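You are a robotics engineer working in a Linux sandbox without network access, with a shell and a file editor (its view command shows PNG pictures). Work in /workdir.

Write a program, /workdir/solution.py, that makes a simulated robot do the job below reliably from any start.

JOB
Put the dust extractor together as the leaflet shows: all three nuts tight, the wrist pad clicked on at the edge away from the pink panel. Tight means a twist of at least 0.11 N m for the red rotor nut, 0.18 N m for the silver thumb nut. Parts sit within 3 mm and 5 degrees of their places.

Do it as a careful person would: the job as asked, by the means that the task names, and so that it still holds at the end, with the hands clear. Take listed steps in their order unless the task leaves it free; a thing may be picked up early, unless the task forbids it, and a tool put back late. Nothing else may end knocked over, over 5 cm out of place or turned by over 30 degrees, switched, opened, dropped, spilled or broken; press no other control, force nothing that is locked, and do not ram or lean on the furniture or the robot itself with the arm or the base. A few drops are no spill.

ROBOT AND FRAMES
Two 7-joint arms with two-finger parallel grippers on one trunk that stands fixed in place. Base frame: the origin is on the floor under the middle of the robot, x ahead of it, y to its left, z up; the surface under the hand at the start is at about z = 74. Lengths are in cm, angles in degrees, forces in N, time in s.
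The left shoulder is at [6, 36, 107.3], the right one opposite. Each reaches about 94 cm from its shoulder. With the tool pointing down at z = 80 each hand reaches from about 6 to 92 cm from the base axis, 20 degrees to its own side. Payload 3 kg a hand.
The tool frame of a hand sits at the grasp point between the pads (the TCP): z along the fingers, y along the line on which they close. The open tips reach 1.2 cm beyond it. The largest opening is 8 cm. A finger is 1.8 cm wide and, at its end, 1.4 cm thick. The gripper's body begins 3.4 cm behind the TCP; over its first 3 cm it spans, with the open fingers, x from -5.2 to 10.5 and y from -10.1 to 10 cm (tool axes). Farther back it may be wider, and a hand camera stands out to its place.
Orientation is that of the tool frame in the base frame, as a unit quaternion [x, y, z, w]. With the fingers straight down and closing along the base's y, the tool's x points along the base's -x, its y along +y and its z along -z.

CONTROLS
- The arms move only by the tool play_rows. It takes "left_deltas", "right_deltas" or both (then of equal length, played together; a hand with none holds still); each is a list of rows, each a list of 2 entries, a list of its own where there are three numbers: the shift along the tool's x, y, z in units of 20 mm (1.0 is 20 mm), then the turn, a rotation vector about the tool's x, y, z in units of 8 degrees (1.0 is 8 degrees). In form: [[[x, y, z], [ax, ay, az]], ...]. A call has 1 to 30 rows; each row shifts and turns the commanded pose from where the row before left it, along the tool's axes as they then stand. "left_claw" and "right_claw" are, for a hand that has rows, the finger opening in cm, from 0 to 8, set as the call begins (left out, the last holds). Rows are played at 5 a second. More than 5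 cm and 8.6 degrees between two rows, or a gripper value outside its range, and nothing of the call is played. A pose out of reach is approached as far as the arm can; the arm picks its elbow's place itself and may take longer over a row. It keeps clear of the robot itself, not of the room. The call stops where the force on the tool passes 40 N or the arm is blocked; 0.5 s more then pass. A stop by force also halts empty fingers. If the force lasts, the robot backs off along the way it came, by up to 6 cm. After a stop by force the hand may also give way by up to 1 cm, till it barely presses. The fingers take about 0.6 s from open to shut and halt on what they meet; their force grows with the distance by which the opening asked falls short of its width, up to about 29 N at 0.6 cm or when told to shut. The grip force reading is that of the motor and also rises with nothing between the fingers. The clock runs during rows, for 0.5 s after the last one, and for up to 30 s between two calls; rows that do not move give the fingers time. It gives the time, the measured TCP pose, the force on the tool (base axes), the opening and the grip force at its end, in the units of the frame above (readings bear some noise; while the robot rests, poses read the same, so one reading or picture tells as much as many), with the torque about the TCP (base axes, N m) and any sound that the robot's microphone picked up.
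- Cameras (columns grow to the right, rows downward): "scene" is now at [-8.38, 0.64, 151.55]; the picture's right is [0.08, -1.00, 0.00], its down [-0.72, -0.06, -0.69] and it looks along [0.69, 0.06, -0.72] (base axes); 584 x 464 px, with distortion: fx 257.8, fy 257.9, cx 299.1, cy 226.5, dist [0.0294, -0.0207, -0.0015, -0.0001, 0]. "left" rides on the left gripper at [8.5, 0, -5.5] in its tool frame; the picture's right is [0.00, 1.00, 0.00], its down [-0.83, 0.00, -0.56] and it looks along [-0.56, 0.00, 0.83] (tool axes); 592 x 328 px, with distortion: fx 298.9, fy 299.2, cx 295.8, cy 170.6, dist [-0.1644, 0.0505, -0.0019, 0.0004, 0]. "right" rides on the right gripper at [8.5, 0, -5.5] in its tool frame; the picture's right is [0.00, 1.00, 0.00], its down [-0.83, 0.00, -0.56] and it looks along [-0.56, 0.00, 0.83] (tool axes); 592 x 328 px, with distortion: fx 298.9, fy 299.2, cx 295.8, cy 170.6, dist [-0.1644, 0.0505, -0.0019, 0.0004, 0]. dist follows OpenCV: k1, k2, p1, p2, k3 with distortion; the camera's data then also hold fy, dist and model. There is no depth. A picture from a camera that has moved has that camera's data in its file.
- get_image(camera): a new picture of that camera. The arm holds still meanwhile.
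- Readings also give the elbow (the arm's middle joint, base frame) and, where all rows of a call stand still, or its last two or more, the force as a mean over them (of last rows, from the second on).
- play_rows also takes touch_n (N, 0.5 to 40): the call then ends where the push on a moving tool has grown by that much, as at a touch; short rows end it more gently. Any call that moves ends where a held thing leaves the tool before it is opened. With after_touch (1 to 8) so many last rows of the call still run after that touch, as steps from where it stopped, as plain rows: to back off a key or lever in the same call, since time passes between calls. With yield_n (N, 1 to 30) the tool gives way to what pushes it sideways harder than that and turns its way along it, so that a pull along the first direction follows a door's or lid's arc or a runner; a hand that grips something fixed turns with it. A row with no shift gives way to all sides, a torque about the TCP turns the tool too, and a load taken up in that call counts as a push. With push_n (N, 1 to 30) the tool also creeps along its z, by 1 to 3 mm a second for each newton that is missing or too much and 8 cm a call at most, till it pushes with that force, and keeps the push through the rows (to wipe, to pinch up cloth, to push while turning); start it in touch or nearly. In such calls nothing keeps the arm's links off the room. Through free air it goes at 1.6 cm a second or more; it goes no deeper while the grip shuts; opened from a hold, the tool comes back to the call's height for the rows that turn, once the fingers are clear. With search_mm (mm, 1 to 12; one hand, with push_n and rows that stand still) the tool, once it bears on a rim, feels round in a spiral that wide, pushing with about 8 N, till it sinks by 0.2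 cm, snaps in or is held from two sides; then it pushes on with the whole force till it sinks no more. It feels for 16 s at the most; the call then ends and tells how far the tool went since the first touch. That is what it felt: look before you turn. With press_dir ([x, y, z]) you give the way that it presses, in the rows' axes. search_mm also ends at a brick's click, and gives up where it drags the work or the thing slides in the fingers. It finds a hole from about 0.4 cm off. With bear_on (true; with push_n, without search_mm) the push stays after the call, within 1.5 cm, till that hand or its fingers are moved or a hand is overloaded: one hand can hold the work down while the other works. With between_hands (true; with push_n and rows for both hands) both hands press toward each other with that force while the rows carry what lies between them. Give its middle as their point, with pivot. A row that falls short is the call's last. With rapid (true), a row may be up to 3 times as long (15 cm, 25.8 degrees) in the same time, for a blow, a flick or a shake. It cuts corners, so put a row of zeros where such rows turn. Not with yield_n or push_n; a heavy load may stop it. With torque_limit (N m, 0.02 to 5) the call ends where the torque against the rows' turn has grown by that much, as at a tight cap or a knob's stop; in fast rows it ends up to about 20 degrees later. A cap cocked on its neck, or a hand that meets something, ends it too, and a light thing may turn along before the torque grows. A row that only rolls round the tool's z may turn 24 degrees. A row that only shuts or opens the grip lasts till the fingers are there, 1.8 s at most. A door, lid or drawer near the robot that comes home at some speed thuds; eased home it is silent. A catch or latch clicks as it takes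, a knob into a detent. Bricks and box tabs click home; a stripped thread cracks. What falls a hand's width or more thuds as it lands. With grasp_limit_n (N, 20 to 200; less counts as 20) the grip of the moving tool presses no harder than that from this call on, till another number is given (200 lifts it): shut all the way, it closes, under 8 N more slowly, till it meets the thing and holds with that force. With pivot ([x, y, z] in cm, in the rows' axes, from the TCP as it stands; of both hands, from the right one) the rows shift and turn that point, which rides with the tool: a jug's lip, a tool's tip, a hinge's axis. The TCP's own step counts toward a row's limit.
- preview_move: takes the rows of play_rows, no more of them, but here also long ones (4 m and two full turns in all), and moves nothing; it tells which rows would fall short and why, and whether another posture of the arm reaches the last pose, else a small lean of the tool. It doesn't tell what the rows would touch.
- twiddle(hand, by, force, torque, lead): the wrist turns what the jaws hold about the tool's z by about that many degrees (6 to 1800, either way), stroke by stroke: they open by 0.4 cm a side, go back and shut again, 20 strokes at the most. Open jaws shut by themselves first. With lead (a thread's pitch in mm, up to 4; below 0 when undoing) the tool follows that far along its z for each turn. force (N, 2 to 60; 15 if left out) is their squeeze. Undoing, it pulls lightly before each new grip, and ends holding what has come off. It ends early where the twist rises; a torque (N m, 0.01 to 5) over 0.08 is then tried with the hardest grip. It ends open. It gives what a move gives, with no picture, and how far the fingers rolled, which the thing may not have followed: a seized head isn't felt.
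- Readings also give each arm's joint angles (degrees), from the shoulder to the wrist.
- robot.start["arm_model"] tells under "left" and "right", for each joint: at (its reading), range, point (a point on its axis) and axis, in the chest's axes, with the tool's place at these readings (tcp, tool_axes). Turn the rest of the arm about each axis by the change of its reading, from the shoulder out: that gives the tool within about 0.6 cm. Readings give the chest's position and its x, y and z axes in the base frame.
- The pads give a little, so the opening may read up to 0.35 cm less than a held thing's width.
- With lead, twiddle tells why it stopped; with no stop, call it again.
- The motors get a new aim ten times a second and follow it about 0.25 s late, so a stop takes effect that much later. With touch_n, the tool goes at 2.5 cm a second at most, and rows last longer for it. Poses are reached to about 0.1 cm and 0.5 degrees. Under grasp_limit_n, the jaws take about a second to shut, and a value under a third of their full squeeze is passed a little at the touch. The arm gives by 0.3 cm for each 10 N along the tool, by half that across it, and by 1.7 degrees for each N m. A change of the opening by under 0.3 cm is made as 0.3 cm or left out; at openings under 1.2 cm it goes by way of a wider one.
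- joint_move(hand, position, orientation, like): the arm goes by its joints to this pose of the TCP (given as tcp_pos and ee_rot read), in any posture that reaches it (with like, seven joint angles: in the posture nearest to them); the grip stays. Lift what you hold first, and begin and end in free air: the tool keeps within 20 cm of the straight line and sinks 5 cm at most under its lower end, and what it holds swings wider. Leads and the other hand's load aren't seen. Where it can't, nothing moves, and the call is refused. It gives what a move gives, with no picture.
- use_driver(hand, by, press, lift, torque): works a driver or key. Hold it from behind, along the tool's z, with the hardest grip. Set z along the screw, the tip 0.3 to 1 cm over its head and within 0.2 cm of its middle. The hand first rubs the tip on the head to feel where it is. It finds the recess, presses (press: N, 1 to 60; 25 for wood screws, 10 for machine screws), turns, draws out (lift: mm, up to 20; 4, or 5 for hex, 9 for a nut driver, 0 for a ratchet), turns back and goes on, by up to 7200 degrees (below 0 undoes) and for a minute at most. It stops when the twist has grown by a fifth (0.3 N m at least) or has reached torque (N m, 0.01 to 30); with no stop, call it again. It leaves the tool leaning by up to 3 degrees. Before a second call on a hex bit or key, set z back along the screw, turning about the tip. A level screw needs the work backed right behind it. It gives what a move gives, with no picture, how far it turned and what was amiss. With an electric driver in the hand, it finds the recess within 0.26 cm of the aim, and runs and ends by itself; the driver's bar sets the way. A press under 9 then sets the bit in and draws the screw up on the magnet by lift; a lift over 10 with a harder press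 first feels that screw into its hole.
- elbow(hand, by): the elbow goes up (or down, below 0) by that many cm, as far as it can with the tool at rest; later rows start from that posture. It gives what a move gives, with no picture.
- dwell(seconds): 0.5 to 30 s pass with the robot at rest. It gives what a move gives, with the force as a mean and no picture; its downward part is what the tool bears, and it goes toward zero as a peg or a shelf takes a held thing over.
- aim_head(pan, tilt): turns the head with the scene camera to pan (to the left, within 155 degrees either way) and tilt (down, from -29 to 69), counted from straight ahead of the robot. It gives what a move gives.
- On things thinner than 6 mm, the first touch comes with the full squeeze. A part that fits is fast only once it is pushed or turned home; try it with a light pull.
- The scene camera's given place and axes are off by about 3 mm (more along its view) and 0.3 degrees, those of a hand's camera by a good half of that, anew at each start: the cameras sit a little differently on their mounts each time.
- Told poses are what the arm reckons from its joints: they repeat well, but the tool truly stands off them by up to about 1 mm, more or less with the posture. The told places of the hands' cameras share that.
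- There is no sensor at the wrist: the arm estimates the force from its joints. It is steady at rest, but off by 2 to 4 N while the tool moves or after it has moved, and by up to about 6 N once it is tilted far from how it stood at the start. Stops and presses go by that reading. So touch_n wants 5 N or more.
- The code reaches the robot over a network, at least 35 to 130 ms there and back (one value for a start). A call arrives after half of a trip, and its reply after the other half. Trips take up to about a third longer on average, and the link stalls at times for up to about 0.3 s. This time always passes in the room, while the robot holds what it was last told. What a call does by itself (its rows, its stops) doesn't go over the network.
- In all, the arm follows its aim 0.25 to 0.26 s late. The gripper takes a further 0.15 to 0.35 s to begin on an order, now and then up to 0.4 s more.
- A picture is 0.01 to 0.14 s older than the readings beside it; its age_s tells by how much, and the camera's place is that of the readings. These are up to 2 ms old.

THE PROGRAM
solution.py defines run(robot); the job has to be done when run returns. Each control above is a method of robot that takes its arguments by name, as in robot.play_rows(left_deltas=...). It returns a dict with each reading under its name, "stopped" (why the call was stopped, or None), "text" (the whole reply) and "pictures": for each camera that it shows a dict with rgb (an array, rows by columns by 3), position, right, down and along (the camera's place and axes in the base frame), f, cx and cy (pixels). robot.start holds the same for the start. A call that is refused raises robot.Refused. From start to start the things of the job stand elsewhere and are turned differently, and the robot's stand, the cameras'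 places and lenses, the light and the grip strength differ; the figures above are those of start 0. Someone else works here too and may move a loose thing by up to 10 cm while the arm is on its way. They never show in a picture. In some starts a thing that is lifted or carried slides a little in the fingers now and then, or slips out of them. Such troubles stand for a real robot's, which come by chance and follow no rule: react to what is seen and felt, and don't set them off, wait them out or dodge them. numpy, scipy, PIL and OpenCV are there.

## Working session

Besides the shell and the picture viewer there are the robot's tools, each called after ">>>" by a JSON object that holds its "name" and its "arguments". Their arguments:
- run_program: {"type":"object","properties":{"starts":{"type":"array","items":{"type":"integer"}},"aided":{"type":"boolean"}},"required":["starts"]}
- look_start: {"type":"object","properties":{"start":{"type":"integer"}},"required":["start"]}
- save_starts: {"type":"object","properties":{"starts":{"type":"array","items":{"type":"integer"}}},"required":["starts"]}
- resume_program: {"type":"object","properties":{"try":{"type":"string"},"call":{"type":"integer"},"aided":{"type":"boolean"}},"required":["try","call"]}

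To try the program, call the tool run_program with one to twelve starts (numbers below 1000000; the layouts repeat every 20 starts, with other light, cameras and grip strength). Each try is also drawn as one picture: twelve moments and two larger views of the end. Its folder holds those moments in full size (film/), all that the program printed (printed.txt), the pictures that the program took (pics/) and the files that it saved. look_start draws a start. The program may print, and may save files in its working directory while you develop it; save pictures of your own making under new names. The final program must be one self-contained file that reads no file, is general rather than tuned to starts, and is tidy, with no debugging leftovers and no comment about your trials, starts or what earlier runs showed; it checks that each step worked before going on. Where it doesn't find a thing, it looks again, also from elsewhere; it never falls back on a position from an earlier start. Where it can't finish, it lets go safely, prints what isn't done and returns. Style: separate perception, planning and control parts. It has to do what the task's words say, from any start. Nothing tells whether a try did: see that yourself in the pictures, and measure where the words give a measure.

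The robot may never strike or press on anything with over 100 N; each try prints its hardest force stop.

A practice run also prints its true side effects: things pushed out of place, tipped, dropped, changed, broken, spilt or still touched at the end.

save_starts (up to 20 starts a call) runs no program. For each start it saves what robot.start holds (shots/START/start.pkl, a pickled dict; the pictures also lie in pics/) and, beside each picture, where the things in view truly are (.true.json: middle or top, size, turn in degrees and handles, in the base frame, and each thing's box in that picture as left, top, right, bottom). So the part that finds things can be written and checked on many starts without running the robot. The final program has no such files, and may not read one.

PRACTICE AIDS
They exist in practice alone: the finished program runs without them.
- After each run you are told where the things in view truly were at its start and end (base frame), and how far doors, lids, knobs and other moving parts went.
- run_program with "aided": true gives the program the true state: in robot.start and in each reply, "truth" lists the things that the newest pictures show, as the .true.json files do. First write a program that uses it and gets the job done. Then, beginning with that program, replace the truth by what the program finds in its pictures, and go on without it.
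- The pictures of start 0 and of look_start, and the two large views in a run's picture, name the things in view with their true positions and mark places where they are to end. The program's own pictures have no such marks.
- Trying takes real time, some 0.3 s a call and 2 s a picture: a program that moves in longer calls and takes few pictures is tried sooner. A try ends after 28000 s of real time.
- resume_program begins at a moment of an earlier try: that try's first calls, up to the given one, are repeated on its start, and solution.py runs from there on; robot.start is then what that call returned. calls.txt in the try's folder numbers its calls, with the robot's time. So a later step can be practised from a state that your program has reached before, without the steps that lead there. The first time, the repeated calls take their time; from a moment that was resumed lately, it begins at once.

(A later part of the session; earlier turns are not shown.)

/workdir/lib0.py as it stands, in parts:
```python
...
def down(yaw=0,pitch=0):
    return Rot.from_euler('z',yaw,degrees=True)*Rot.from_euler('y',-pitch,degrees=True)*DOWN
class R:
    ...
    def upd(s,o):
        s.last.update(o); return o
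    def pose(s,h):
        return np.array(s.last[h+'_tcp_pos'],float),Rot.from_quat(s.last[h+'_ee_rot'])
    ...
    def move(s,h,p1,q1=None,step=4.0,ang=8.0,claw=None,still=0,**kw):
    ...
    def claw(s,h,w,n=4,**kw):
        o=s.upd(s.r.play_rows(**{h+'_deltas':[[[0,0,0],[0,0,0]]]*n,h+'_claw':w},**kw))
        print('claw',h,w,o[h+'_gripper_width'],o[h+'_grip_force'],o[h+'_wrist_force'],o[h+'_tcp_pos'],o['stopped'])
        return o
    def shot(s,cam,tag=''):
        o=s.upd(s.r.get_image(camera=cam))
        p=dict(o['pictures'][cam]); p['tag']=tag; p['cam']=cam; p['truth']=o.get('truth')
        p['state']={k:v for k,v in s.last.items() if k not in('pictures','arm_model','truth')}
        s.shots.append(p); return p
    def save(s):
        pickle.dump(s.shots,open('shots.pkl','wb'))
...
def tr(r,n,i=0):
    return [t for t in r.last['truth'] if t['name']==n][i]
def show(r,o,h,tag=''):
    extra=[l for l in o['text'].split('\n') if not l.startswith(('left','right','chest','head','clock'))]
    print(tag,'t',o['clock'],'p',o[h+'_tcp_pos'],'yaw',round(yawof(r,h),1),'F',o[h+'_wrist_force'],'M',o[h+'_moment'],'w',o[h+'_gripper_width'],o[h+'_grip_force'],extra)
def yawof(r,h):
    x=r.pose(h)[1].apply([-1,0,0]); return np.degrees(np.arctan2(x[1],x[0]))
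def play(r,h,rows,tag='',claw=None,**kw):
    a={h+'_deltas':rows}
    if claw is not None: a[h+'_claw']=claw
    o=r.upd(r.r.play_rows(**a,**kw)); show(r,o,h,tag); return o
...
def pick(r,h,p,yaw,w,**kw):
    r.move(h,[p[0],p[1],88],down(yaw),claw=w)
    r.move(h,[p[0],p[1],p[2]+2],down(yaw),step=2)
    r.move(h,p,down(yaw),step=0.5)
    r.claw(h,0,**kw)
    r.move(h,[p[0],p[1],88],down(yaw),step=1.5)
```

```bash
cd /workdir; D=$(ls -d runs/*|tail -1); sed -e "s/'size': \[[^]]*\], //; s/, 'foot_top_z'/ ftz/; s/'name': //; s/the commanded pose.*//" $D/printed.txt | cut -c1-330
```

```text
move right [ 45 -35 105] err [ 0.   -0.03 -0.04] 0.26 F [0.1, 0.9, -1.6] w 8.01 t 2.0 None
move left [47.9 23.2 88. ] err [-0.07 -0.02  0.01] 0.18 F [0.4, 0.6, 0.1] w 5.0 t 3.4 None
move left [47.9  23.2  79.15] err [0.08 0.09 0.02] 0.12 F [1.1, 0.4, 1.1] w 5.0 t 5.1 None
move left [47.9  23.2  77.15] err [-0.02  0.03  0.01] 0.34 F [0.8, -0.1, -0.1] w 5.0 t 6.7 None
claw left 0 3.29 36.2 [0.8, -0.3, -0.1] [47.87, 23.22, 77.15] None
move left [47.9 23.2 88. ] err [-0.07  0.04  0.01] 0.27 F [-0.6, -0.2, -2.2] w 3.29 t 10.8 None
   TRUE {'extractor rotor', 'centre': [47.8, 23.2, 86.6], 'yaw': 11.0, 'tilt': 1 ftz: [85.6, 87.6]}
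move left [65.6 -1.7 88. ] err [-0.12 -0.13  0.07] 0.56 F [-0.7, 0.6, -1.4] w 3.29 t 13.2 None
move left [65.6 -1.7 82. ] err [-0.05 -0.03 -0.04] 0.3 F [0.0, 0.1, -0.2] w 3.29 t 14.6 None
   TRUE {'extractor housing', 'centre': [65.6, -1.7, 78.6], 'yaw': 8.0, 'tilt': 0 ftz: [74.0, 83.2]}
   TRUE {'extractor rotor', 'centre': [65.5, -1.7, 80.5], 'yaw': 11.0, 'tilt': 0 ftz: [79.6, 81.5]}
move left [65.6 -1.7 81.5] err [-0.05 -0.01 -0.01] 0.41 F [-0.7, 1.0, 0.0] w 3.29 t 15.7 None
move left [65.6 -1.7 77.4] err [ 0.01 -0.03  0.34] 0.18 F [-0.2, 0.6, 4.0] w 3.29 t 20.5 None
 t 20.5 p [65.61, -1.73, 77.74] yaw 8.1 F [-0.2, 0.6, 4.0] M [0.11, 0.22, 0.16] w 3.29 36.4 []
search t 24.4 p [65.5, -1.64, 77.78] yaw 7.6 F [1.9, -1.4, 0.6] M [0.17, 0.17, 0.0] w 3.29 35.8 ['the left tool went since the first touch: [-0.15, 0.07, 0.01]', 'stopped in row 5 (left hand): it sank and bears again, or is held from two sides; 
   TRUE {'extractor housing', 'centre': [65.5, -1.6, 78.6], 'yaw': 8.0, 'tilt': 0 ftz: [74.0, 83.2]}
   TRUE {'extractor rotor', 'centre': [65.5, -1.6, 76.4], 'yaw': 10.0, 'tilt': 1 ftz: [75.3, 77.4]}
claw left 4.4 4.41 0.0 [0.9, -0.8, 0.4] [65.5, -1.64, 77.78] None
move left [65.6 -1.7 88. ] err [-0.01  0.   -0.01] 0.39 F [1.7, -0.9, -0.6] w 4.41 t 28.0 None
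   TRUE {'extractor housing', 'centre': [65.5, -1.6, 78.6], 'yaw': 8.0, 'tilt': 0 ftz: [74.0, 83.2]}
   TRUE {'extractor rotor', 'centre': [65.5, -1.6, 76.3], 'yaw': 10.0, 'tilt': 0 ftz: [75.4, 77.3]}
move left [47.6 32.5 88. ] err [0.07 0.12 0.05] 0.12 F [0.9, -0.8, -1.0] w 3.99 t 30.8 None
move left [47.6  32.5  78.15] err [-0.04 -0.02 -0.03] 0.3 F [0.8, -0.3, 0.6] w 3.99 t 32.4 None
move left [47.6  32.5  76.15] err [0.03 0.   0.06] 0.66 F [1.1, -0.1, -0.2] w 3.99 t 33.9 None
claw left 0 2.38 36.0 [1.0, -0.1, -0.3] [47.63, 32.5, 76.21] None
move left [47.6 32.5 88. ] err [ 0.06  0.   -0.06] 0.51 F [0.8, 0.2, -0.9] w 2.38 t 38.0 None
   TRUE {'red rotor nut', 'centre': [47.6, 32.5, 87.1], 'yaw': -90.0, 'tilt': 1 ftz: [86.5, 87.7]}
move left [65.6 -1.7 88. ] err [0.03 0.07 0.04] 0.48 F [0.5, -1.8, -0.2] w 2.38 t 41.5 None
move left [65.6 -1.7 81. ] err [-0.04 -0.03 -0.04] 0.13 F [0.6, 0.5, -1.1] w 2.38 t 43.7 None
   TRUE {'extractor housing', 'centre': [65.5, -1.6, 78.6], 'yaw': 8.0, 'tilt': 0 ftz: [74.0, 83.2]}
   TRUE {'red rotor nut', 'centre': [65.6, -1.7, 80.1], 'yaw': -35.0, 'tilt': 0 ftz: [79.6, 80.7]}
move left [65.6 -1.7 80.6] err [ 0.   -0.05 -0.04] 0.13 F [0.9, -0.3, 0.5] w 2.38 t 44.7 None
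move left [65.6 -1.7 78.4] err [-0.06  0.01  0.93] 0.27 F [1.5, -0.3, 0.4] w 2.38 t 48.1 stopped in row 14 (left hand): the force on the tool changed by as much as was asked; 
 t 48.1 p [65.54, -1.69, 79.33] yaw 62.9 F [1.5, -0.3, 0.4] M [0.04, 0.16, 0.09] w 2.38 35.3 ["stopped in row 14 (left hand): the force on the tool changed by as much as was asked; 
   TRUE {'extractor housing', 'centre': [65.5, -1.7, 78.6], 'yaw': 8.0, 'tilt': 0 ftz: [74.0, 83.2]}
   TRUE {'red rotor nut', 'centre': [65.5, -1.7, 78.5], 'yaw': -35.0, 'tilt': 0 ftz: [77.9, 79.0]}
search t 53.5 p [65.52, -1.7, 79.32] yaw 62.9 F [1.4, -1.3, 1.5] M [0.08, 0.15, 0.08] w 2.38 35.7 ['the left tool went since the first touch: [-0.01, 0.0, -0.01]', 'stopped in row 5 (left hand): it sank and bears again, or is held from two sides; 
   TRUE {'extractor housing', 'centre': [65.5, -1.7, 78.6], 'yaw': 8.0, 'tilt': 0 ftz: [74.0, 83.2]}
   TRUE {'red rotor nut', 'centre': [65.5, -1.7, 78.5], 'yaw': -36.0, 'tilt': 0 ftz: [77.9, 79.0]}
turn t 54.9 p [65.53, -1.7, 79.31] yaw 43.6 F [1.4, -1.6, 1.2] M [-0.01, 0.35, 0.18] w 2.38 36.0 ['stopped in row 4 (left hand): the torque grew by the amount asked; 
open t 56.1 p [65.53, -1.7, 79.31] yaw 43.5 F [1.4, -1.0, 0.3] M [0.01, 0.35, 0.17] w 3.36 0.1 []
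   TRUE {'extractor housing', 'centre': [65.5, -1.7, 78.6], 'yaw': 8.0, 'tilt': 0 ftz: [74.0, 83.2]}
   TRUE {'red rotor nut', 'centre': [65.5, -1.7, 78.5], 'yaw': -56.0, 'tilt': 0 ftz: [77.9, 79.0]}
back t 58.3 p [65.78, -1.37, 79.76] yaw 115.3 F [0.6, -0.5, 1.3] M [-0.12, 0.09, 0.0] w 3.36 0.2 ['stops so far: 1, the hardest at 40 N', 'stopped in row 4 (left hand): the force on the tool passed its limit at 40 N (the readings are from after the stop); 
shut t 59.5 p [65.65, -1.52, 79.75] yaw 115.2 F [-5.9, -1.2, 0.9] M [0.04, -0.32, 0.14] w 2.34 35.9 ['stops so far: 1, the hardest at 40 N']
turn t 60.5 p [65.83, -1.3, 79.77] yaw 112.8 F [1.5, 0.8, -0.3] M [-0.13, 0.05, 0.04] w 2.34 36.3 ['stops so far: 1, the hardest at 40 N', 'stopped in row 2 (left hand): the torque grew by the amount asked; 
open t 61.8 p [65.73, -1.4, 79.76] yaw 112.7 F [0.9, -0.2, -0.6] M [-0.02, 0.18, 0.07] w 3.43 0.1 ['stops so far: 1, the hardest at 40 N']
   TRUE {'extractor housing', 'centre': [65.8, -1.2, 78.6], 'yaw': 16.0, 'tilt': 0 ftz: [74.0, 83.2]}
   TRUE {'red rotor nut', 'centre': [65.8, -1.2, 78.5], 'yaw': -49.0, 'tilt': 0 ftz: [77.9, 79.0]}
back t 63.3 p [65.83, -0.57, 79.64] yaw 118.8 F [1.1, 1.0, -0.5] M [-0.12, 0.22, 0.03] w 3.43 0.1 ['stops so far: 2, the hardest at 40 N', 'stopped in row 1 (left hand): the force on the tool passed its limit at 40 N (the readings are from after the stop); 
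shut t 64.7 p [65.67, -0.75, 79.61] yaw 118.7 F [-3.8, -2.3, 0.7] M [0.02, 0.27, -0.02] w 2.31 36.3 ['stops so far: 2, the hardest at 40 N']
turn t 65.6 p [65.81, -0.47, 79.66] yaw 117.1 F [3.1, 3.1, 0.3] M [0.05, 0.38, 0.03] w 2.31 35.7 ['stops so far: 2, the hardest at 40 N', 'stopped in row 2 (left hand): the torque grew by the amount asked; 
open t 66.7 p [65.7, -0.75, 79.64] yaw 117.1 F [0.8, 0.5, -0.8] M [-0.01, 0.3, 0.04] w 3.43 0.0 ['stops so far: 2, the hardest at 40 N']
   TRUE {'extractor housing', 'centre': [66.1, -0.9, 78.6], 'yaw': 11.0, 'tilt': 0 ftz: [74.0, 83.2]}
   TRUE {'red rotor nut', 'centre': [66.1, -0.9, 78.5], 'yaw': -49.0, 'tilt': 0 ftz: [77.9, 79.0]}
back t 67.8 p [65.74, -0.31, 79.47] yaw 119.1 F [0.7, -0.7, 0.0] M [0.1, 0.22, -0.02] w 3.43 0.1 ['stops so far: 3, the hardest at 40 N', 'stopped in row 1 (left hand): the force on the tool passed its limit at 40 N (the readings are from after the stop); 
shut t 69.0 p [65.75, -0.32, 79.5] yaw 119.1 F [-0.5, -1.4, -1.3] M [0.05, 0.26, -0.05] w 2.34 36.3 ['stops so far: 3, the hardest at 40 N']
turn t 70.0 p [65.73, -0.36, 79.52] yaw 117.6 F [1.2, -1.1, 0.7] M [-0.11, 0.25, 0.05] w 2.34 36.3 ['stops so far: 3, the hardest at 40 N', 'stopped in row 2 (left hand): the torque grew by the amount asked; 
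open t 71.2 p [65.74, -0.31, 79.51] yaw 117.6 F [1.3, 0.6, 0.5] M [-0.09, 0.18, 0.04] w 3.46 0.1 ['stops so far: 3, the hardest at 40 N']
   TRUE {'extractor housing', 'centre': [66.0, -1.0, 78.6], 'yaw': 10.0, 'tilt': 0 ftz: [74.0, 83.2]}
   TRUE {'red rotor nut', 'centre': [66.0, -1.0, 78.5], 'yaw': -49.0, 'tilt': 0 ftz: [77.9, 79.0]}
back t 72.6 p [65.76, -0.32, 79.49] yaw 120.7 F [0.1, 0.4, -0.7] M [-0.07, 0.16, 0.08] w 3.46 0.0 ['stops so far: 3, the hardest at 40 N']
shut t 73.8 p [65.71, -0.36, 79.51] yaw 120.5 F [-1.0, -0.6, -0.6] M [-0.17, 0.31, 0.03] w 2.34 35.9 ['stops so far: 3, the hardest at 40 N']
turn t 74.9 p [65.77, -0.39, 79.55] yaw 115.2 F [3.3, -1.5, -0.7] M [-0.13, 0.24, 0.02] w 2.34 36.3 ['stops so far: 3, the hardest at 40 N', 'stopped in row 2 (left hand): the torque grew by the amount asked; 
open t 76.1 p [65.65, -0.4, 79.52] yaw 115.2 F [1.2, -0.4, 0.1] M [-0.05, 0.29, -0.02] w 3.43 0.1 ['stops so far: 3, the hardest at 40 N']
   TRUE {'extractor housing', 'centre': [66.0, -1.0, 78.6], 'yaw': 7.0, 'tilt': 0 ftz: [74.0, 83.2]}
   TRUE {'red rotor nut', 'centre': [66.0, -1.0, 78.5], 'yaw': -53.0, 'tilt': 0 ftz: [77.9, 79.0]}
back t 77.3 p [65.66, -0.4, 79.52] yaw 120.9 F [0.6, 0.8, -0.7] M [-0.11, 0.24, -0.05] w 3.43 0.0 ['stops so far: 3, the hardest at 40 N']
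shut t 78.6 p [65.67, -0.38, 79.52] yaw 120.9 F [1.2, 0.9, -0.8] M [-0.16, 0.3, -0.07] w 2.34 36.2 ['stops so far: 3, the hardest at 40 N']
turn t 79.8 p [65.79, -0.41, 79.56] yaw 105.0 F [-1.6, -1.1, -0.3] M [-0.13, 0.25, -0.02] w 2.34 35.7 ['stops so far: 3, the hardest at 40 N', 'stopped in row 3 (left hand): the torque grew by the amount asked; 
open t 81.0 p [65.84, -0.3, 79.58] yaw 105.0 F [0.4, -1.2, -0.7] M [0.04, 0.23, -0.07] w 3.43 0.0 ['stops so far: 3, the hardest at 40 N']
   TRUE {'extractor housing', 'centre': [66.0, -1.2, 78.6], 'yaw': 1.0, 'tilt': 0 ftz: [74.0, 83.2]}
   TRUE {'red rotor nut', 'centre': [66.0, -1.2, 78.5], 'yaw': -67.0, 'tilt': 0 ftz: [77.9, 79.0]}
back t 82.3 p [65.82, -0.36, 79.6] yaw 121.0 F [0.0, -0.1, 1.3] M [-0.06, 0.18, -0.01] w 3.43 0.1 ['stops so far: 3, the hardest at 40 N']
shut t 83.7 p [65.66, -0.48, 79.57] yaw 120.7 F [-2.7, -1.0, 1.1] M [-0.19, 0.43, -0.01] w 2.34 35.7 ['stops so far: 3, the hardest at 40 N']
```

```bash
cd /workdir; sed -n 26,36p runs/005_start12/calls.txt; cat >> lib0.py <<'E'
import builtins
_log=None
def print(*a):
    global _log
    if _log is None: _log=open('log.txt','w')
    s=' '.join(str(x) for x in a).split('; the commanded')[0]
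    _log.write(s+'\n'); _log.flush()
def brief(r,*names):
    s=''
    for t in r.last['truth']:
        if t['name'] in names: s+=f" | {t['name'].split()[-2][:3]} {t['name'].split()[-1][:4]} {t['centre']} y{t['yaw']} t{t['tilt']} {t['foot_top_z']}"
    print('   TRUE',s)
def truth(r,cam,*names):
    r.shot(cam); brief(r,*names)
E
cat lib0.py > solution.py; cat >> solution.py <<'E'
def run(robot):
    r=R(robot); h='left'
    N=('red rotor nut','extractor housing')
    truth(r,h,*N)
    for k in range(30):
        o=r.upd(robot.twiddle(hand=h,by=90,force=15,lead=1.0,torque=0.16)); show(r,o,h,'tw')
        if k==0: print(o['text'].replace(';',','),list(o.keys()))
        brief(r,*N)
        p,q=r.pose(h)
        if abs(yawof(r,h)-60)>5: r.move(h,p,down(60),ang=8)
E
cat > L <<'E'
#!/bin/bash
D=$(ls -d /workdir/runs/*|tail -${2:-1}|head -1); cut -c1-${1:-300} $D/log.txt
E
chmod +x L
```

```text
26 43.8 s get_image
27 44.7 s play_rows
28 48.1 s play_rows
29 48.3 s get_image
30 53.5 s play_rows
31 53.6 s get_image
32 54.9 s play_rows
33 56.1 s play_rows
34 56.3 s get_image
35 58.3 s play_rows
36 59.5 s play_rows
```

```bash
cd /workdir; sed -i 's/range(30)/range(4)/' solution.py
```

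```text
(no output)
```

>>> {"name": "resume_program", "arguments": {"try": "runs/005_start12", "call": 30, "aided": true}}

```text
start 12: the program ran to its end; ended at 97 s after 9 calls; force stops 0; side effects: none; picture: runs/006_start12/film.png
truly, at the start (base frame, cm): extractor housing middle [65.6, -1.7, 78.6], turned 8.0 degrees; extractor rotor middle [47.9, 23.2, 75.7], turned 11.0 degrees; filter frame middle [68.6, 25.0, 76.2], turned -90.0 degrees; filter cartridge middle [50.8, -19.9, 76.0], turned 133.0 degrees; filter cartridge middle [51.5, -29.7, 76.0], turned -93.0 degrees; extractor grille middle [68.6, -26.4, 75.6], turned 102.0 degrees; red rotor nut middle [47.6, 32.5, 75.3], turned -90.0 degrees; silver thumb nut middle [53.1, 32.5, 75.4], turned -90.0 degrees; silver thumb nut middle [58.7, 33.8, 75.4], turned -93.0 degrees; wrist pad middle [51.0, -37.9, 75.9], turned -3.0 degrees; rotor board middle [60.6, 25.0, 74.4], turned -90.0 degrees; filter board middle [60.5, -29.6, 74.4], turned -93.0 degrees; dust extractor leaflet middle [92.8, 9.2, 87.3], turned -89.0 degrees
truly, at the end (base frame, cm): extractor housing middle [65.5, -1.7, 78.6], turned 8.0 degrees; extractor rotor middle [65.5, -1.6, 76.3], turned 10.0 degrees; filter frame middle [68.6, 25.0, 76.2], turned -90.0 degrees; filter cartridge middle [50.8, -19.9, 76.0], turned 133.0 degrees; filter cartridge middle [51.5, -29.7, 76.0], turned -93.0 degrees; extractor grille middle [68.6, -26.4, 75.6], turned 102.0 degrees; red rotor nut middle [65.5, -1.7, 78.4], turned -38.0 degrees; silver thumb nut middle [53.1, 32.5, 75.4], turned -90.0 degrees; silver thumb nut middle [58.7, 33.8, 75.4], turned -93.0 degrees; wrist pad middle [51.0, -37.9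, 75.9], turned -3.0 degrees; rotor board middle [60.6, 25.0, 74.4], turned -90.0 degrees; filter board middle [60.5, -29.6, 74.4], turned -93.0 degrees; dust extractor leaflet middle [92.8, 9.2, 87.3], turned -89.0 degrees; black powder jar middle [69.6, -54.0, 76.1], turned -90.0 degrees; purple towel middle [95.1, -33.6, 76.1], its own corners [[102.0, -31.6, 74.3], [97.4, -23.3, 74.3], [86.8, -23.9, 76.6], [85.4, -48.6, 75.3]], 32% lying open
truly, parts that move: door lever turns from 0 (shut) to 40 (open) degrees: -0 at the start, -0 to -0 on the way, -0 at the end
```

```bash
cd /workdir; ./L 600
```

```text
   TRUE  | ext hous [65.5, -1.7, 78.6] y8.0 t0 [74.0, 83.2] | rot nut [65.5, -1.7, 78.5] y-36.0 t0 [77.9, 79.0]
tw t 60.9 p [65.54, -1.76, 79.29] yaw -27.2 F [0.4, 0.0, 0.0] M [-0.08, 0.15, -0.03] w 3.78 0.0 ['fingers rolled: 90.0', 'strokes: 2']
clock: 60.9
left_tcp_pos: [65.54, -1.76, 79.29]
left_ee_rot: [0.235, 0.972, 0.002, -0.001]
left_wrist_force: [0.4, 0.0, 0.0]
left_mean force: [0.33, 0.06, -0.08]
left_moment: [-0.08, 0.15, -0.03]
left_gripper_width: 3.78
left_grip_force: 0.0
left_joint angles: [19.7, 50.1, 15.4, 86.9, -17.0, 45.5, 14.6]
left_elbow: [32.9, 24.09, 121.49]
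right_tcp_pos: [44.99, -35.02, 104.97]
right_ee_rot: [0.0, 1.0, 0.0, 0.001]
right_wrist_force: [0.1, 1.5, 0.5]
right_mean force: [0.24, 1.38, 0.19]
right_moment: [-0.17, -0.03, 0.12]
right_gripper_width: 8.01
right_grip_force: 0.1
right_joint angles: [6.9, -26.5, -5.2, 148.8, -2.7, 57.5, 3.7]
right_elbow: [-0.58, -37.61, 139.21]
chest position: [0.02, 0.0, 107.32]
chest axes: [[1.0, 0.0, 0.0], [0.0, 1.0, 0.0], [0.0, 0.0, 1.0]]
head pan, tilt: [-1.4, 47.4]
fingers rolled: 90.0
strokes: 2 ['stopped', 'text', 'clock', 'left_tcp_pos', 'left_ee_rot', 'left_wrist_force', 'left_mean force', 'left_moment', 'left_gripper_width', 'left_grip_force', 'left_joint angles', 'left_elbow', 'right_tcp_pos', 'right_ee_rot', 'right_wrist_force', 'right_mean force', 'right_moment', 'right_gripper_width', 'right_grip_force', 'right_joint angles', 'right_elbow', 'chest position', 'chest axes', 'head pan, tilt', 'fingers rolled', 'strokes', 'truth', 'pictures']
   TRUE  | ext hous [65.5, -1.7, 78.6] y8.0 t0 [74.0, 83.2] | rot nut [65.5, -1.7, 78.5] y-127.0 t0 [77.9, 79.0]
move left [65.54 -1.76 79.29] err [-0.04  0.01 -0.01] 0.28 F [1.4, 0.3, -0.2] w 3.78 t 63.8 None
tw t 71.9 p [65.46, -1.69, 79.23] yaw -29.8 F [0.3, -0.3, 0.4] M [-0.02, 0.16, 0.06] w 3.81 0.0 ['fingers rolled: 90.0', 'strokes: 2']
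   TRUE  | ext hous [65.5, -1.7, 78.6] y8.0 t0 [74.0, 83.2] | rot nut [65.5, -1.7, 78.4] y143.0 t0 [77.9, 79.0]
move left [65.46 -1.69 79.23] err [0.03 0.05 0.01] 0.26 F [-0.4, 0.5, -0.5] w 3.81 t 75.0 None
tw t 83.1 p [65.52, -1.75, 79.22] yaw -30.3 F [0.6, 0.6, 0.5] M [-0.17, 0.2, 0.05] w 3.81 0.0 ['fingers rolled: 90.0', 'strokes: 2']
   TRUE  | ext hous [65.5, -1.7, 78.6] y8.0 t0 [74.0, 83.2] | rot nut [65.5, -1.7, 78.4] y53.0 t0 [77.9, 79.0]
move left [65.52 -1.75 79.22] err [-0.02  0.01  0.04] 0.41 F [0.9, 0.3, 0.6] w 3.81 t 86.2 None
tw t 94.0 p [65.51, -1.75, 79.2] yaw -30.0 F [1.1, 0.1, 0.2] M [-0.1, 0.19, 0.02] w 3.81 0.0 ['fingers rolled: 90.0', 'strokes: 2']
   TRUE  | ext hous [65.5, -1.7, 78.6] y8.0 t0 [74.0, 83.2] | rot nut [65.5, -1.7, 78.4] y-38.0 t0 [77.8, 78.9]
move left [65.51 -1.75 79.2 ] err [-0.07 -0.02  0.  ] 0.36 F [1.3, 0.7, 0.1] w 3.81 t 97.0 None
```

```bash
cd /workdir; cat lib0.py > solution.py; cat >> solution.py <<'E'
def run(robot):
    r=R(robot); h='left'
    N=('red rotor nut','extractor housing')
    for k in range(40):
        t0=time.time()
        o=r.upd(robot.twiddle(hand=h,by=110,force=15,lead=1.0,torque=0.16)); show(r,o,h,'tw %.1f'%(time.time()-t0))
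        brief(r,*N)
        if o['stopped'] or o['fingers rolled']<100: break
        p,q=r.pose(h)
        play(r,h,[[[0,0,0],[0,0,(yawof(r,h)-63)/5/8]]]*5)
    truth(r,h,*N)
    r.save()
E
```

```text
(no output)
```

>>> {"name": "resume_program", "arguments": {"try": "runs/006_start12", "call": 39, "aided": true}}

```text
start 12: the program ran to its end; ended at 269 s after 34 calls; force stops 0; side effects: none; picture: runs/007_start12/film.png
truly, at the start (base frame, cm): extractor housing middle [65.6, -1.7, 78.6], turned 8.0 degrees; extractor rotor middle [47.9, 23.2, 75.7], turned 11.0 degrees; filter frame middle [68.6, 25.0, 76.2], turned -90.0 degrees; filter cartridge middle [50.8, -19.9, 76.0], turned 133.0 degrees; filter cartridge middle [51.5, -29.7, 76.0], turned -93.0 degrees; extractor grille middle [68.6, -26.4, 75.6], turned 102.0 degrees; red rotor nut middle [47.6, 32.5, 75.3], turned -90.0 degrees; silver thumb nut middle [53.1, 32.5, 75.4], turned -90.0 degrees; silver thumb nut middle [58.7, 33.8, 75.4], turned -93.0 degrees; wrist pad middle [51.0, -37.9, 75.9], turned -3.0 degrees; rotor board middle [60.6, 25.0, 74.4], turned -90.0 degrees; filter board middle [60.5, -29.6, 74.4], turned -93.0 degrees; dust extractor leaflet middle [92.8, 9.2, 87.3], turned -89.0 degrees
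truly, at the end (base frame, cm): extractor housing middle [65.4, -1.6, 78.6], turned 8.0 degrees; extractor rotor middle [65.4, -1.6, 76.3], turned 10.0 degrees; filter frame middle [68.6, 25.0, 76.2], turned -90.0 degrees; filter cartridge middle [50.8, -19.9, 76.0], turned 133.0 degrees; filter cartridge middle [51.5, -29.7, 76.0], turned -93.0 degrees; extractor grille middle [68.6, -26.4, 75.6], turned 102.0 degrees; red rotor nut middle [65.4, -1.6, 77.9], turned -28.0 degrees; silver thumb nut middle [53.1, 32.5, 75.4], turned -90.0 degrees; silver thumb nut middle [58.7, 33.8, 75.4], turned -93.0 degrees; wrist pad middle [51.0, -37.9, 75.9], turned -3.0 degrees; rotor board middle [60.6, 25.0, 74.4], turned -90.0 degrees; filter board middle [60.5, -29.6, 74.4], turned -93.0 degrees; dust extractor leaflet middle [92.8, 9.2, 87.3], turned -89.0 degrees; black powder jar middle [69.6, -54.0, 76.1], turned -90.0 degrees; purple towel middle [95.1, -33.6, 76.1], its own corners [[102.0, -31.6, 74.3], [97.4, -23.3, 74.3], [86.8, -23.9, 76.6], [85.4, -48.6, 75.3]], 32% lying open
```

```bash
cd /workdir; ./L 400 | grep -v '^ t' | (head -4; tail -14); cat runs/006_start12/calls.txt | tail -3
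```

```text
tw 12.8 t 105.3 p [65.44, -1.69, 79.14] yaw -49.9 F [0.9, -0.2, 0.5] M [-0.04, 0.12, 0.0] w 3.81 0.0 ['fingers rolled: 110.0', 'strokes: 2']
   TRUE  | ext hous [65.5, -1.7, 78.6] y8.0 t0 [74.0, 83.2] | rot nut [65.5, -1.7, 78.3] y-148.0 t0 [77.8, 78.9]
tw 13.1 t 115.1 p [65.43, -1.66, 79.17] yaw -47.1 F [1.6, -0.2, -0.4] M [-0.04, 0.19, -0.01] w 3.85 0.0 ['fingers rolled: 110.0', 'strokes: 2']
   TRUE  | ext hous [65.5, -1.7, 78.6] y8.0 t0 [74.0, 83.2] | rot nut [65.5, -1.7, 78.3] y102.0 t0 [77.8, 78.9]
 78.91] yaw 47.9 F [-0.2, -0.4, -0.2] M [-0.04, 0.01, 0.01] w 3.78 0.1 ['fingers rolled: 31.0', 'strokes: 2', 'stopped: the twist at the wrist rose to the torque asked for']
   TRUE  | ext hous [65.4, -1.6, 78.6] y8.0 t0 [74.0, 83.2] | rot nut [65.4, -1.6, 77.9] y-28.0 t0 [77.3, 78.4]
   TRUE  | ext hous [65.4, -1.6, 78.6] y8.0 t0 [74.0, 83.2] | rot nut [65.4, -1.6, 77.9] y-28.0 t0 [77.3, 78.4]
37 86.2 s play_rows
38 94.0 s twiddle
39 97.0 s play_rows
```

```bash
cd /workdir; ./L 400 | grep -v '^ t' | tail -12; ./L | grep -c ^tw
```

```text
   TRUE  | ext hous [65.4, -1.6, 78.6] y8.0 t0 [74.0, 83.2] | rot nut [65.4, -1.6, 78.0] y88.0 t0 [77.5, 78.6]
tw 17.5 t 223.5 p [65.36, -1.63, 78.97] yaw -47.1 F [0.3, 0.1, -0.2] M [-0.15, 0.12, 0.0] w 3.81 0.0 ['fingers rolled: 110.0', 'strokes: 2']
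   TRUE  | ext hous [65.4, -1.6, 78.6] y8.0 t0 [74.0, 83.2] | rot nut [65.4, -1.6, 78.0] y-22.0 t0 [77.4, 78.5]
tw 19.6 t 233.3 p [65.34, -1.6, 78.89] yaw -46.7 F [0.3, -1.0, -0.4] M [0.01, 0.01, 0.0] w 3.81 0.1 ['fingers rolled: 110.0', 'strokes: 2']
   TRUE  | ext hous [65.4, -1.6, 78.6] y8.0 t0 [74.0, 83.2] | rot nut [65.4, -1.6, 78.0] y-132.0 t0 [77.4, 78.5]
tw 23.1 t 243.1 p [65.39, -1.67, 78.94] yaw -47.4 F [1.0, 0.5, -0.7] M [-0.14, 0.29, -0.02] w 3.78 0.1 ['fingers rolled: 110.0', 'strokes: 2']
   TRUE  | ext hous [65.4, -1.6, 78.6] y8.0 t0 [74.0, 83.2] | rot nut [65.4, -1.6, 77.9] y118.0 t0 [77.4, 78.5]
tw 20.7 t 252.8 p [65.37, -1.68, 78.88] yaw -47.0 F [0.6, -0.6, 0.4] M [0.03, 0.07, -0.04] w 3.81 0.1 ['fingers rolled: 110.0', 'strokes: 2']
   TRUE  | ext hous [65.4, -1.6, 78.6] y8.0 t0 [74.0, 83.2] | rot nut [65.4, -1.6, 77.9] y8.0 t0 [77.3, 78.4]
tw 30.4 t 268.9 p [65.34, -1.67, 78.91] yaw 47.9 F [-0.2, -0.4, -0.2] M [-0.04, 0.01, 0.01] w 3.78 0.1 ['fingers rolled: 31.0', 'strokes: 2', 'stopped: the twist at the wrist rose to the torque asked for']
   TRUE  | ext hous [65.4, -1.6, 78.6] y8.0 t0 [74.0, 83.2] | rot nut [65.4, -1.6, 77.9] y-28.0 t0 [77.3, 78.4]
   TRUE  | ext hous [65.4, -1.6, 78.6] y8.0 t0 [74.0, 83.2] | rot nut [65.4, -1.6, 77.9] y-28.0 t0 [77.3, 78.4]
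17
```

```bash
cd /workdir; tail -4 runs/007_start12/calls.txt; cat lib0.py > solution.py; cat >> solution.py <<'E'
def run(robot):
    r=R(robot); h='left'
    N=('red rotor nut','extractor housing')
    play(r,h,[Z],'shut',claw=0)
    for k in range(14):
        play(r,h,[[[0,0,0],[0,0,3/8/2]]]*2+[Z]*3,'step')
        brief(r,*N)
    play(r,h,[Z],'open',claw=3.8)
    r.save()
E
```

```text
70 252.8 s twiddle
71 254.5 s play_rows
72 268.9 s twiddle
73 269.1 s get_image
```

>>> {"name": "resume_program", "arguments": {"try": "runs/007_start12", "call": 71, "aided": true}}

```text
start 12: the program ran to its end; ended at 280 s after 16 calls; force stops 0; side effects: none; picture: runs/008_start12/film.png
truly, at the start (base frame, cm): extractor housing middle [65.6, -1.7, 78.6], turned 8.0 degrees; extractor rotor middle [47.9, 23.2, 75.7], turned 11.0 degrees; filter frame middle [68.6, 25.0, 76.2], turned -90.0 degrees; filter cartridge middle [50.8, -19.9, 76.0], turned 133.0 degrees; filter cartridge middle [51.5, -29.7, 76.0], turned -93.0 degrees; extractor grille middle [68.6, -26.4, 75.6], turned 102.0 degrees; red rotor nut middle [47.6, 32.5, 75.3], turned -90.0 degrees; silver thumb nut middle [53.1, 32.5, 75.4], turned -90.0 degrees; silver thumb nut middle [58.7, 33.8, 75.4], turned -93.0 degrees; wrist pad middle [51.0, -37.9, 75.9], turned -3.0 degrees; rotor board middle [60.6, 25.0, 74.4], turned -90.0 degrees; filter board middle [60.5, -29.6, 74.4], turned -93.0 degrees; dust extractor leaflet middle [92.8, 9.2, 87.3], turned -89.0 degrees
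truly, at the end (base frame, cm): extractor housing middle [65.4, -1.6, 78.6], turned 8.0 degrees; extractor rotor middle [65.4, -1.6, 76.3], turned 10.0 degrees; filter frame middle [68.6, 25.0, 76.2], turned -90.0 degrees; filter cartridge middle [50.8, -19.9, 76.0], turned 133.0 degrees; filter cartridge middle [51.5, -29.7, 76.0], turned -93.0 degrees; extractor grille middle [68.6, -26.4, 75.6], turned 102.0 degrees; red rotor nut middle [65.4, -1.6, 77.9], turned -30.0 degrees; silver thumb nut middle [53.1, 32.5, 75.4], turned -90.0 degrees; silver thumb nut middle [58.7, 33.8, 75.4], turned -93.0 degrees; wrist pad middle [51.0, -37.9, 75.9], turned -3.0 degrees; rotor board middle [60.6, 25.0, 74.4], turned -90.0 degrees; filter board middle [60.5, -29.6, 74.4], turned -93.0 degrees; dust extractor leaflet middle [92.8, 9.2, 87.3], turned -89.0 degrees; black powder jar middle [69.6, -54.0, 76.1], turned -90.0 degrees; purple towel middle [95.1, -33.6, 76.1], its own corners [[102.0, -31.6, 74.3], [97.4, -23.3, 74.3], [86.8, -23.9, 76.6], [85.4, -48.6, 75.3]], 32% lying open
```

```bash
cd /workdir; ./L 400 | paste - - | sed 's/\[74.0, 83.2\]//; s/  */ /g'
```

```text
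shut t 255.7 p [65.36, -1.73, 78.89] yaw 63.1 F [-1.5, -0.8, -0.3] M [0.1, 0.09, -0.07] w 2.42 35.8 []	step t 257.3 p [65.35, -1.73, 78.89] yaw 60.3 F [0.8, 0.2, 0.6] M [0.01, 0.22, -0.11] w 2.42 36.2 []
 TRUE | ext hous [65.4, -1.6, 78.6] y8.0 t0 | rot nut [65.4, -1.6, 77.9] y5.0 t0 [77.3, 78.4]	step t 258.9 p [65.35, -1.72, 78.89] yaw 57.3 F [0.5, -0.4, -0.1] M [0.04, 0.25, -0.13] w 2.42 35.7 []
 TRUE | ext hous [65.4, -1.6, 78.6] y8.0 t0 | rot nut [65.4, -1.6, 77.9] y2.0 t0 [77.3, 78.4]	step t 260.6 p [65.35, -1.72, 78.89] yaw 54.5 F [0.2, 0.0, 0.1] M [0.04, 0.15, -0.1] w 2.42 35.6 []
 TRUE | ext hous [65.4, -1.6, 78.6] y8.0 t0 | rot nut [65.4, -1.6, 77.9] y-1.0 t0 [77.3, 78.4]	step t 262.2 p [65.35, -1.72, 78.89] yaw 51.3 F [1.6, 0.3, 0.3] M [0.03, 0.28, -0.09] w 2.42 36.2 []
 TRUE | ext hous [65.4, -1.6, 78.6] y8.0 t0 | rot nut [65.4, -1.6, 77.9] y-4.0 t0 [77.3, 78.4]	step t 263.9 p [65.34, -1.72, 78.89] yaw 48.3 F [0.6, -0.4, 0.1] M [-0.01, 0.18, 0.0] w 2.42 35.9 []
 TRUE | ext hous [65.4, -1.6, 78.6] y8.0 t0 | rot nut [65.4, -1.6, 77.9] y-7.0 t0 [77.3, 78.4]	step t 265.5 p [65.34, -1.72, 78.88] yaw 45.4 F [1.4, -0.7, 0.9] M [-0.02, 0.26, 0.03] w 2.42 35.6 []
 TRUE | ext hous [65.4, -1.6, 78.6] y8.0 t0 | rot nut [65.4, -1.6, 77.9] y-10.0 t0 [77.3, 78.4]	step t 267.2 p [65.34, -1.72, 78.88] yaw 42.5 F [0.3, 0.7, 0.0] M [-0.08, 0.1, 0.11] w 2.42 35.5 []
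 TRUE | ext hous [65.4, -1.6, 78.6] y8.0 t0 | rot nut [65.4, -1.6, 77.9] y-13.0 t0 [77.3, 78.4]	step t 268.8 p [65.34, -1.71, 78.88] yaw 39.5 F [0.4, -0.8, 0.4] M [0.08, 0.18, 0.08] w 2.42 36.3 []
 TRUE | ext hous [65.4, -1.6, 78.6] y8.0 t0 | rot nut [65.4, -1.6, 77.9] y-16.0 t0 [77.3, 78.4]	step t 270.5 p [65.34, -1.71, 78.88] yaw 36.4 F [0.6, -0.2, -1.1] M [0.01, 0.15, 0.1] w 2.42 36.3 []
 TRUE | ext hous [65.4, -1.6, 78.6] y8.0 t0 | rot nut [65.4, -1.6, 77.9] y-19.0 t0 [77.3, 78.4]	step t 272.1 p [65.33, -1.71, 78.88] yaw 33.5 F [0.1, -0.7, -0.9] M [0.03, 0.09, 0.13] w 2.42 35.9 []
 TRUE | ext hous [65.4, -1.6, 78.6] y8.0 t0 | rot nut [65.4, -1.6, 77.9] y-22.0 t0 [77.3, 78.4]	step t 273.8 p [65.33, -1.71, 78.88] yaw 30.6 F [1.6, 0.3, 0.0] M [-0.07, 0.27, 0.14] w 2.42 36.0 []
 TRUE | ext hous [65.4, -1.6, 78.6] y8.0 t0 | rot nut [65.4, -1.6, 77.9] y-25.0 t0 [77.3, 78.4]	step t 275.4 p [65.33, -1.71, 78.88] yaw 27.7 F [0.5, -1.0, 0.1] M [0.06, 0.17, 0.2] w 2.42 35.9 []
 TRUE | ext hous [65.4, -1.6, 78.6] y8.0 t0 | rot nut [65.4, -1.6, 77.9] y-28.0 t0 [77.3, 78.4]	step t 277.1 p [65.33, -1.71, 78.88] yaw 24.6 F [-0.1, -0.8, 0.9] M [0.1, 0.22, 0.12] w 2.38 36.3 []
 TRUE | ext hous [65.4, -1.6, 78.6] y8.0 t0 | rot nut [65.4, -1.6, 77.9] y-30.0 t0 [77.3, 78.4]	step t 278.8 p [65.33, -1.7, 78.88] yaw 21.7 F [1.5, -1.0, 0.1] M [0.01, 0.25, 0.16] w 2.38 36.4 []
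 TRUE | ext hous [65.4, -1.6, 78.6] y8.0 t0 | rot nut [65.4, -1.6, 77.9] y-30.0 t0 [77.3, 78.4]	open t 280.0 p [65.34, -1.7, 78.88] yaw 21.2 F [0.8, -0.5, -0.3] M [-0.02, 0.21, 0.04] w 3.78 0.0 []
```

```bash
cd /workdir; cat >> lib0.py <<'E'
def mz(r,h,n=6):
    v=[r.upd(r.r.dwell(seconds=0.5))[h+'_moment'][2] for i in range(n)]
    return f'{np.mean(v):.3f}+-{np.std(v):.3f} ({v[0]})'
E
cat lib0.py > solution.py; cat >> solution.py <<'E'
def run(robot):
    r=R(robot); h='left'
    N=('red rotor nut','extractor housing')
    for k in range(12):
        play(r,h,[Z],'shut',claw=0)
        a=mz(r,h,4)
        d=6 if k<8 else 15
        play(r,h,[[[0,0,0],[0,0,d/8/4]]]*4,'step')
        b=mz(r,h); brief(r,*N)
        play(r,h,[Z],'open',claw=3.4)
        print('   before',a,'held',b,'open',mz(r,h)); brief(r,*N)
    r.save()
E
```

```text
(no output)
```

>>> {"name": "resume_program", "arguments": {"try": "runs/007_start12", "call": 71, "aided": true}}

```text
start 12: the program ran to its end; ended at 522 s after 228 calls; force stops 0; side effects: none; picture: runs/009_start12/film.png
truly, at the start (base frame, cm): extractor housing middle [65.6, -1.7, 78.6], turned 8.0 degrees; extractor rotor middle [47.9, 23.2, 75.7], turned 11.0 degrees; filter frame middle [68.6, 25.0, 76.2], turned -90.0 degrees; filter cartridge middle [50.8, -19.9, 76.0], turned 133.0 degrees; filter cartridge middle [51.5, -29.7, 76.0], turned -93.0 degrees; extractor grille middle [68.6, -26.4, 75.6], turned 102.0 degrees; red rotor nut middle [47.6, 32.5, 75.3], turned -90.0 degrees; silver thumb nut middle [53.1, 32.5, 75.4], turned -90.0 degrees; silver thumb nut middle [58.7, 33.8, 75.4], turned -93.0 degrees; wrist pad middle [51.0, -37.9, 75.9], turned -3.0 degrees; rotor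 board middle [60.6, 25.0, 74.4], turned -90.0 degrees; filter board middle [60.5, -29.6, 74.4], turned -93.0 degrees; dust extractor leaflet middle [92.8, 9.2, 87.3], turned -89.0 degrees
truly, at the end (base frame, cm): extractor housing middle [65.4, -1.6, 78.6], turned 8.0 degrees; extractor rotor middle [65.4, -1.6, 76.3], turned 10.0 degrees; filter frame middle [68.6, 25.0, 76.2], turned -90.0 degrees; filter cartridge middle [50.8, -19.9, 76.0], turned 133.0 degrees; filter cartridge middle [51.5, -29.7, 76.0], turned -93.0 degrees; extractor grille middle [68.6, -26.4, 75.6], turned 102.0 degrees; red rotor nut middle [65.4, -1.6, 77.9], turned -35.0 degrees; silver thumb nut middle [53.1, 32.5, 75.4], turned -90.0 degrees; silver thumb nut middle [58.7, 33.8, 75.4], turned -93.0 degrees; wrist pad middle [51.0, -37.9, 75.9], turned -3.0 degrees; rotor board middle [60.6, 25.0, 74.4], turned -90.0 degrees; filter board middle [60.5, -29.6, 74.4], turned -93.0 degrees; dust extractor leaflet middle [92.8, 9.2, 87.3], turned -89.0 degrees; black powder jar middle [69.6, -54.0, 76.1], turned -90.0 degrees; purple towel middle [95.1, -33.6, 76.1], its own corners [[102.0, -31.6, 74.3], [97.4, -23.3, 74.3], [86.8, -23.9, 76.6], [85.4, -48.6, 75.3]], 32% lying open
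```

```bash
cd /workdir; ./L 400 | grep -v -e ^shut -e ^open | sed 's/\[74.0, 83.2\]//; s/  */ /g; s/ p \[[^]]*\]//; s/TRUE | ext hous \[[^]]*\]//; s/rot nut \[[^]]*\]//;s/t0//g' | paste - - - -
```

```text
step t 261.7 yaw 57.0 F [0.6, -0.5, -0.5] M [-0.06, 0.26, -0.05] w 2.42 36.0 []	  y8.0  |  y2.0  [77.3, 78.4]	 before -0.080+-0.000 (-0.08) held -0.047+-0.005 (-0.05) open -0.032+-0.004 (-0.03)	  y8.0  |  y2.0  [77.3, 78.4]
step t 283.9 yaw 51.3 F [2.2, 1.4, -1.1] M [-0.14, 0.32, -0.06] w 2.42 35.7 []	  y8.0  |  y-4.0  [77.3, 78.4]	 before -0.035+-0.005 (-0.03) held -0.067+-0.005 (-0.06) open -0.063+-0.005 (-0.06)	  y8.0  |  y-4.0  [77.3, 78.4]
step t 306.3 yaw 45.6 F [1.3, -0.3, 0.6] M [-0.07, 0.33, -0.02] w 2.42 36.1 []	  y8.0  |  y-10.0  [77.3, 78.4]	 before -0.075+-0.005 (-0.07) held -0.032+-0.009 (-0.02) open -0.063+-0.005 (-0.06)	  y8.0  |  y-10.0  [77.3, 78.4]
step t 328.5 yaw 39.3 F [1.3, -0.3, -0.4] M [0.01, 0.28, 0.0] w 2.38 36.3 []	  y8.0  |  y-16.0  [77.3, 78.4]	 before -0.070+-0.000 (-0.07) held -0.022+-0.007 (-0.01) open -0.052+-0.004 (-0.06)	  y8.0  |  y-16.0  [77.3, 78.4]
step t 350.6 yaw 33.6 F [0.7, -0.8, -0.4] M [0.07, 0.14, 0.03] w 2.38 35.7 []	  y8.0  |  y-22.0  [77.3, 78.4]	 before -0.062+-0.004 (-0.07) held 0.005+-0.010 (0.02) open -0.082+-0.004 (-0.08)	  y8.0  |  y-22.0  [77.3, 78.4]
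step t 372.8 yaw 27.5 F [1.2, -0.8, 0.5] M [0.11, 0.26, 0.19] w 2.38 35.9 []	  y8.0  |  y-27.0  [77.3, 78.4]	 before -0.080+-0.000 (-0.08) held 0.172+-0.016 (0.19) open 0.013+-0.005 (0.02)	  y8.0  |  y-27.0  [77.3, 78.4]
step t 395.3 yaw 21.6 F [0.9, -0.2, -0.4] M [0.05, 0.39, 0.06] w 2.38 36.1 []	  y8.0  |  y-30.0  [77.3, 78.4]	 before 0.005+-0.005 (0.01) held -0.030+-0.006 (-0.03) open -0.015+-0.005 (-0.01)	  y8.0  |  y-30.0  [77.3, 78.4]
step t 417.4 yaw 15.6 F [0.6, -0.8, 0.5] M [0.12, 0.21, 0.1] w 2.34 36.2 []	  y8.0  |  y-31.0  [77.3, 78.4]	 before -0.022+-0.004 (-0.02) held -0.107+-0.011 (-0.13) open -0.068+-0.004 (-0.07)	  y8.0  |  y-31.0  [77.3, 78.4]
step t 439.8 yaw 0.7 F [0.8, 0.1, -0.7] M [0.07, 0.23, 0.26] w 2.38 36.2 []	  y8.0  |  y-35.0  [77.3, 78.4]	 before -0.080+-0.000 (-0.08) held 0.122+-0.033 (0.15) open -0.065+-0.005 (-0.07)	  y8.0  |  y-35.0  [77.3, 78.4]
step t 462.0 yaw -14.5 F [1.1, 0.0, -0.5] M [-0.16, 0.19, -0.05] w 2.38 35.2 []	  y8.0  |  y-35.0  [77.3, 78.4]	 before -0.062+-0.004 (-0.06) held -0.110+-0.010 (-0.09) open -0.157+-0.005 (-0.15)	  y8.0  |  y-35.0  [77.3, 78.4]
step t 484.2 yaw -29.3 F [0.0, -1.1, -0.5] M [0.04, 0.2, 0.31] w 2.38 36.1 []	  y8.0  |  y-35.0  [77.3, 78.4]	 before -0.163+-0.004 (-0.16) held 0.238+-0.038 (0.24) open -0.037+-0.007 (-0.04)	  y8.0  |  y-35.0  [77.3, 78.4]
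step t 506.5 yaw -44.7 F [1.0, -0.6, 0.3] M [-0.04, 0.25, 0.06] w 2.34 35.8 []	  y8.0  |  y-35.0  [77.3, 78.4]	 before -0.028+-0.004 (-0.03) held 0.013+-0.011 (0.03) open -0.015+-0.005 (-0.02)	  y8.0  |  y-35.0  [77.3, 78.4]
```

```bash
cd /workdir; cat >> lib0.py <<'E'
def rot2(v,a):
    a=np.radians(a); return np.array([v[0]*np.cos(a)-v[1]*np.sin(a),v[0]*np.sin(a)+v[1]*np.cos(a)])
def near(a,ref,per=180): return ref+(a-ref+per/2)%per-per/2
def fine(r,h,p,yaw):
    for i in range(3):
        r.move(h,p,down(yaw),step=2)
        if np.linalg.norm(r.pose(h)[0][:2]-p[:2])<0.04 and abs(near(yawof(r,h),yaw,360)-yaw)<0.2: break
def place(r,h,xy,yaw,z0,z1,names,w,force=6,zt=90):
    r.move(h,[*r.pose(h)[0][:2],zt],step=2)
    r.move(h,[*xy,zt],down(yaw))
    fine(r,h,np.array([*xy,z0]),yaw)
    truth(r,h,*names)
    o=r.move(h,[*xy,z1-0.5],down(yaw),step=0.3,touch_n=force); show(r,o,h,'down to %.2f'%z1); brief(r,*names)
    if o[h+'_tcp_pos'][2]>z1+0.2:
        play(r,h,[Z]*3,'search',push_n=force+2,search_mm=4); brief(r,*names)
        o=r.move(h,[*r.pose(h)[0][:2],z1-0.5],step=0.3,touch_n=force); show(r,o,h,'down to %.2f'%z1); brief(r,*names)
    if w:
        r.claw(h,w,n=1); r.move(h,[*r.pose(h)[0][:2],zt],step=2); truth(r,h,*names)
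E
cat lib0.py > solution.py; cat >> solution.py <<'E'
def run(robot):
    r=R(robot); h='left'
    c=np.array([65.4,-1.6]); yaw=8
    r.move(h,[*c,90],step=2)
    pick(r,h,[68.6,25,77.0],0,3.0); truth(r,h,'filter frame')
    # frame yaw -90 at tool yaw 0
    place(r,h,c,yaw-90,83.2+2.2+0.8,78.6+2.2,('filter frame','extractor housing'),2.5)
    r.move(h,[55,25,95],down(0))
    h='right'
    for p,y,s in (([50.8,-19.9],133-90,1),([51.5,-29.7],-93+90,-1)):
        pick(r,h,[*p,77.45],y,2.5); truth(r,h,'filter cartridge')
        place(r,h,c+rot2([3.3*s,0],yaw),yaw+90,81.4+2.65+0.6,78.9+2.65,('filter cartridge','filter frame'),1.8)
    pick(r,h,[*(np.array([68.6,-26.4])+rot2([0,-0.5],102)),76.45],102,3.5); truth(r,h,'extractor grille')
    g=tr(r,'extractor grille'); p=r.pose(h)[0]; ty=yawof(r,h)
    off=rot2(p[:2]-g['centre'][:2],-g['yaw']); print('off',off)
    place(r,h,c+rot2(off,yaw),ty+yaw-g['yaw'],83.2+1.65+0.6,81.4+1.65,('extractor grille','filter frame'),3.0)
    r.move(h,[50,-30,95],down(0))
    r.save()
    h='left'
    N=('silver thumb nut','extractor grille')
    pick(r,h,[53.1,32.5,76.25],0,4); truth(r,h,*N)
    place(r,h,c+rot2([-7.6,0],yaw),0,83.2+1.45+0.6,82.6+1.45,N,0)
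    r.save()
E
```

```text
(no output)
```

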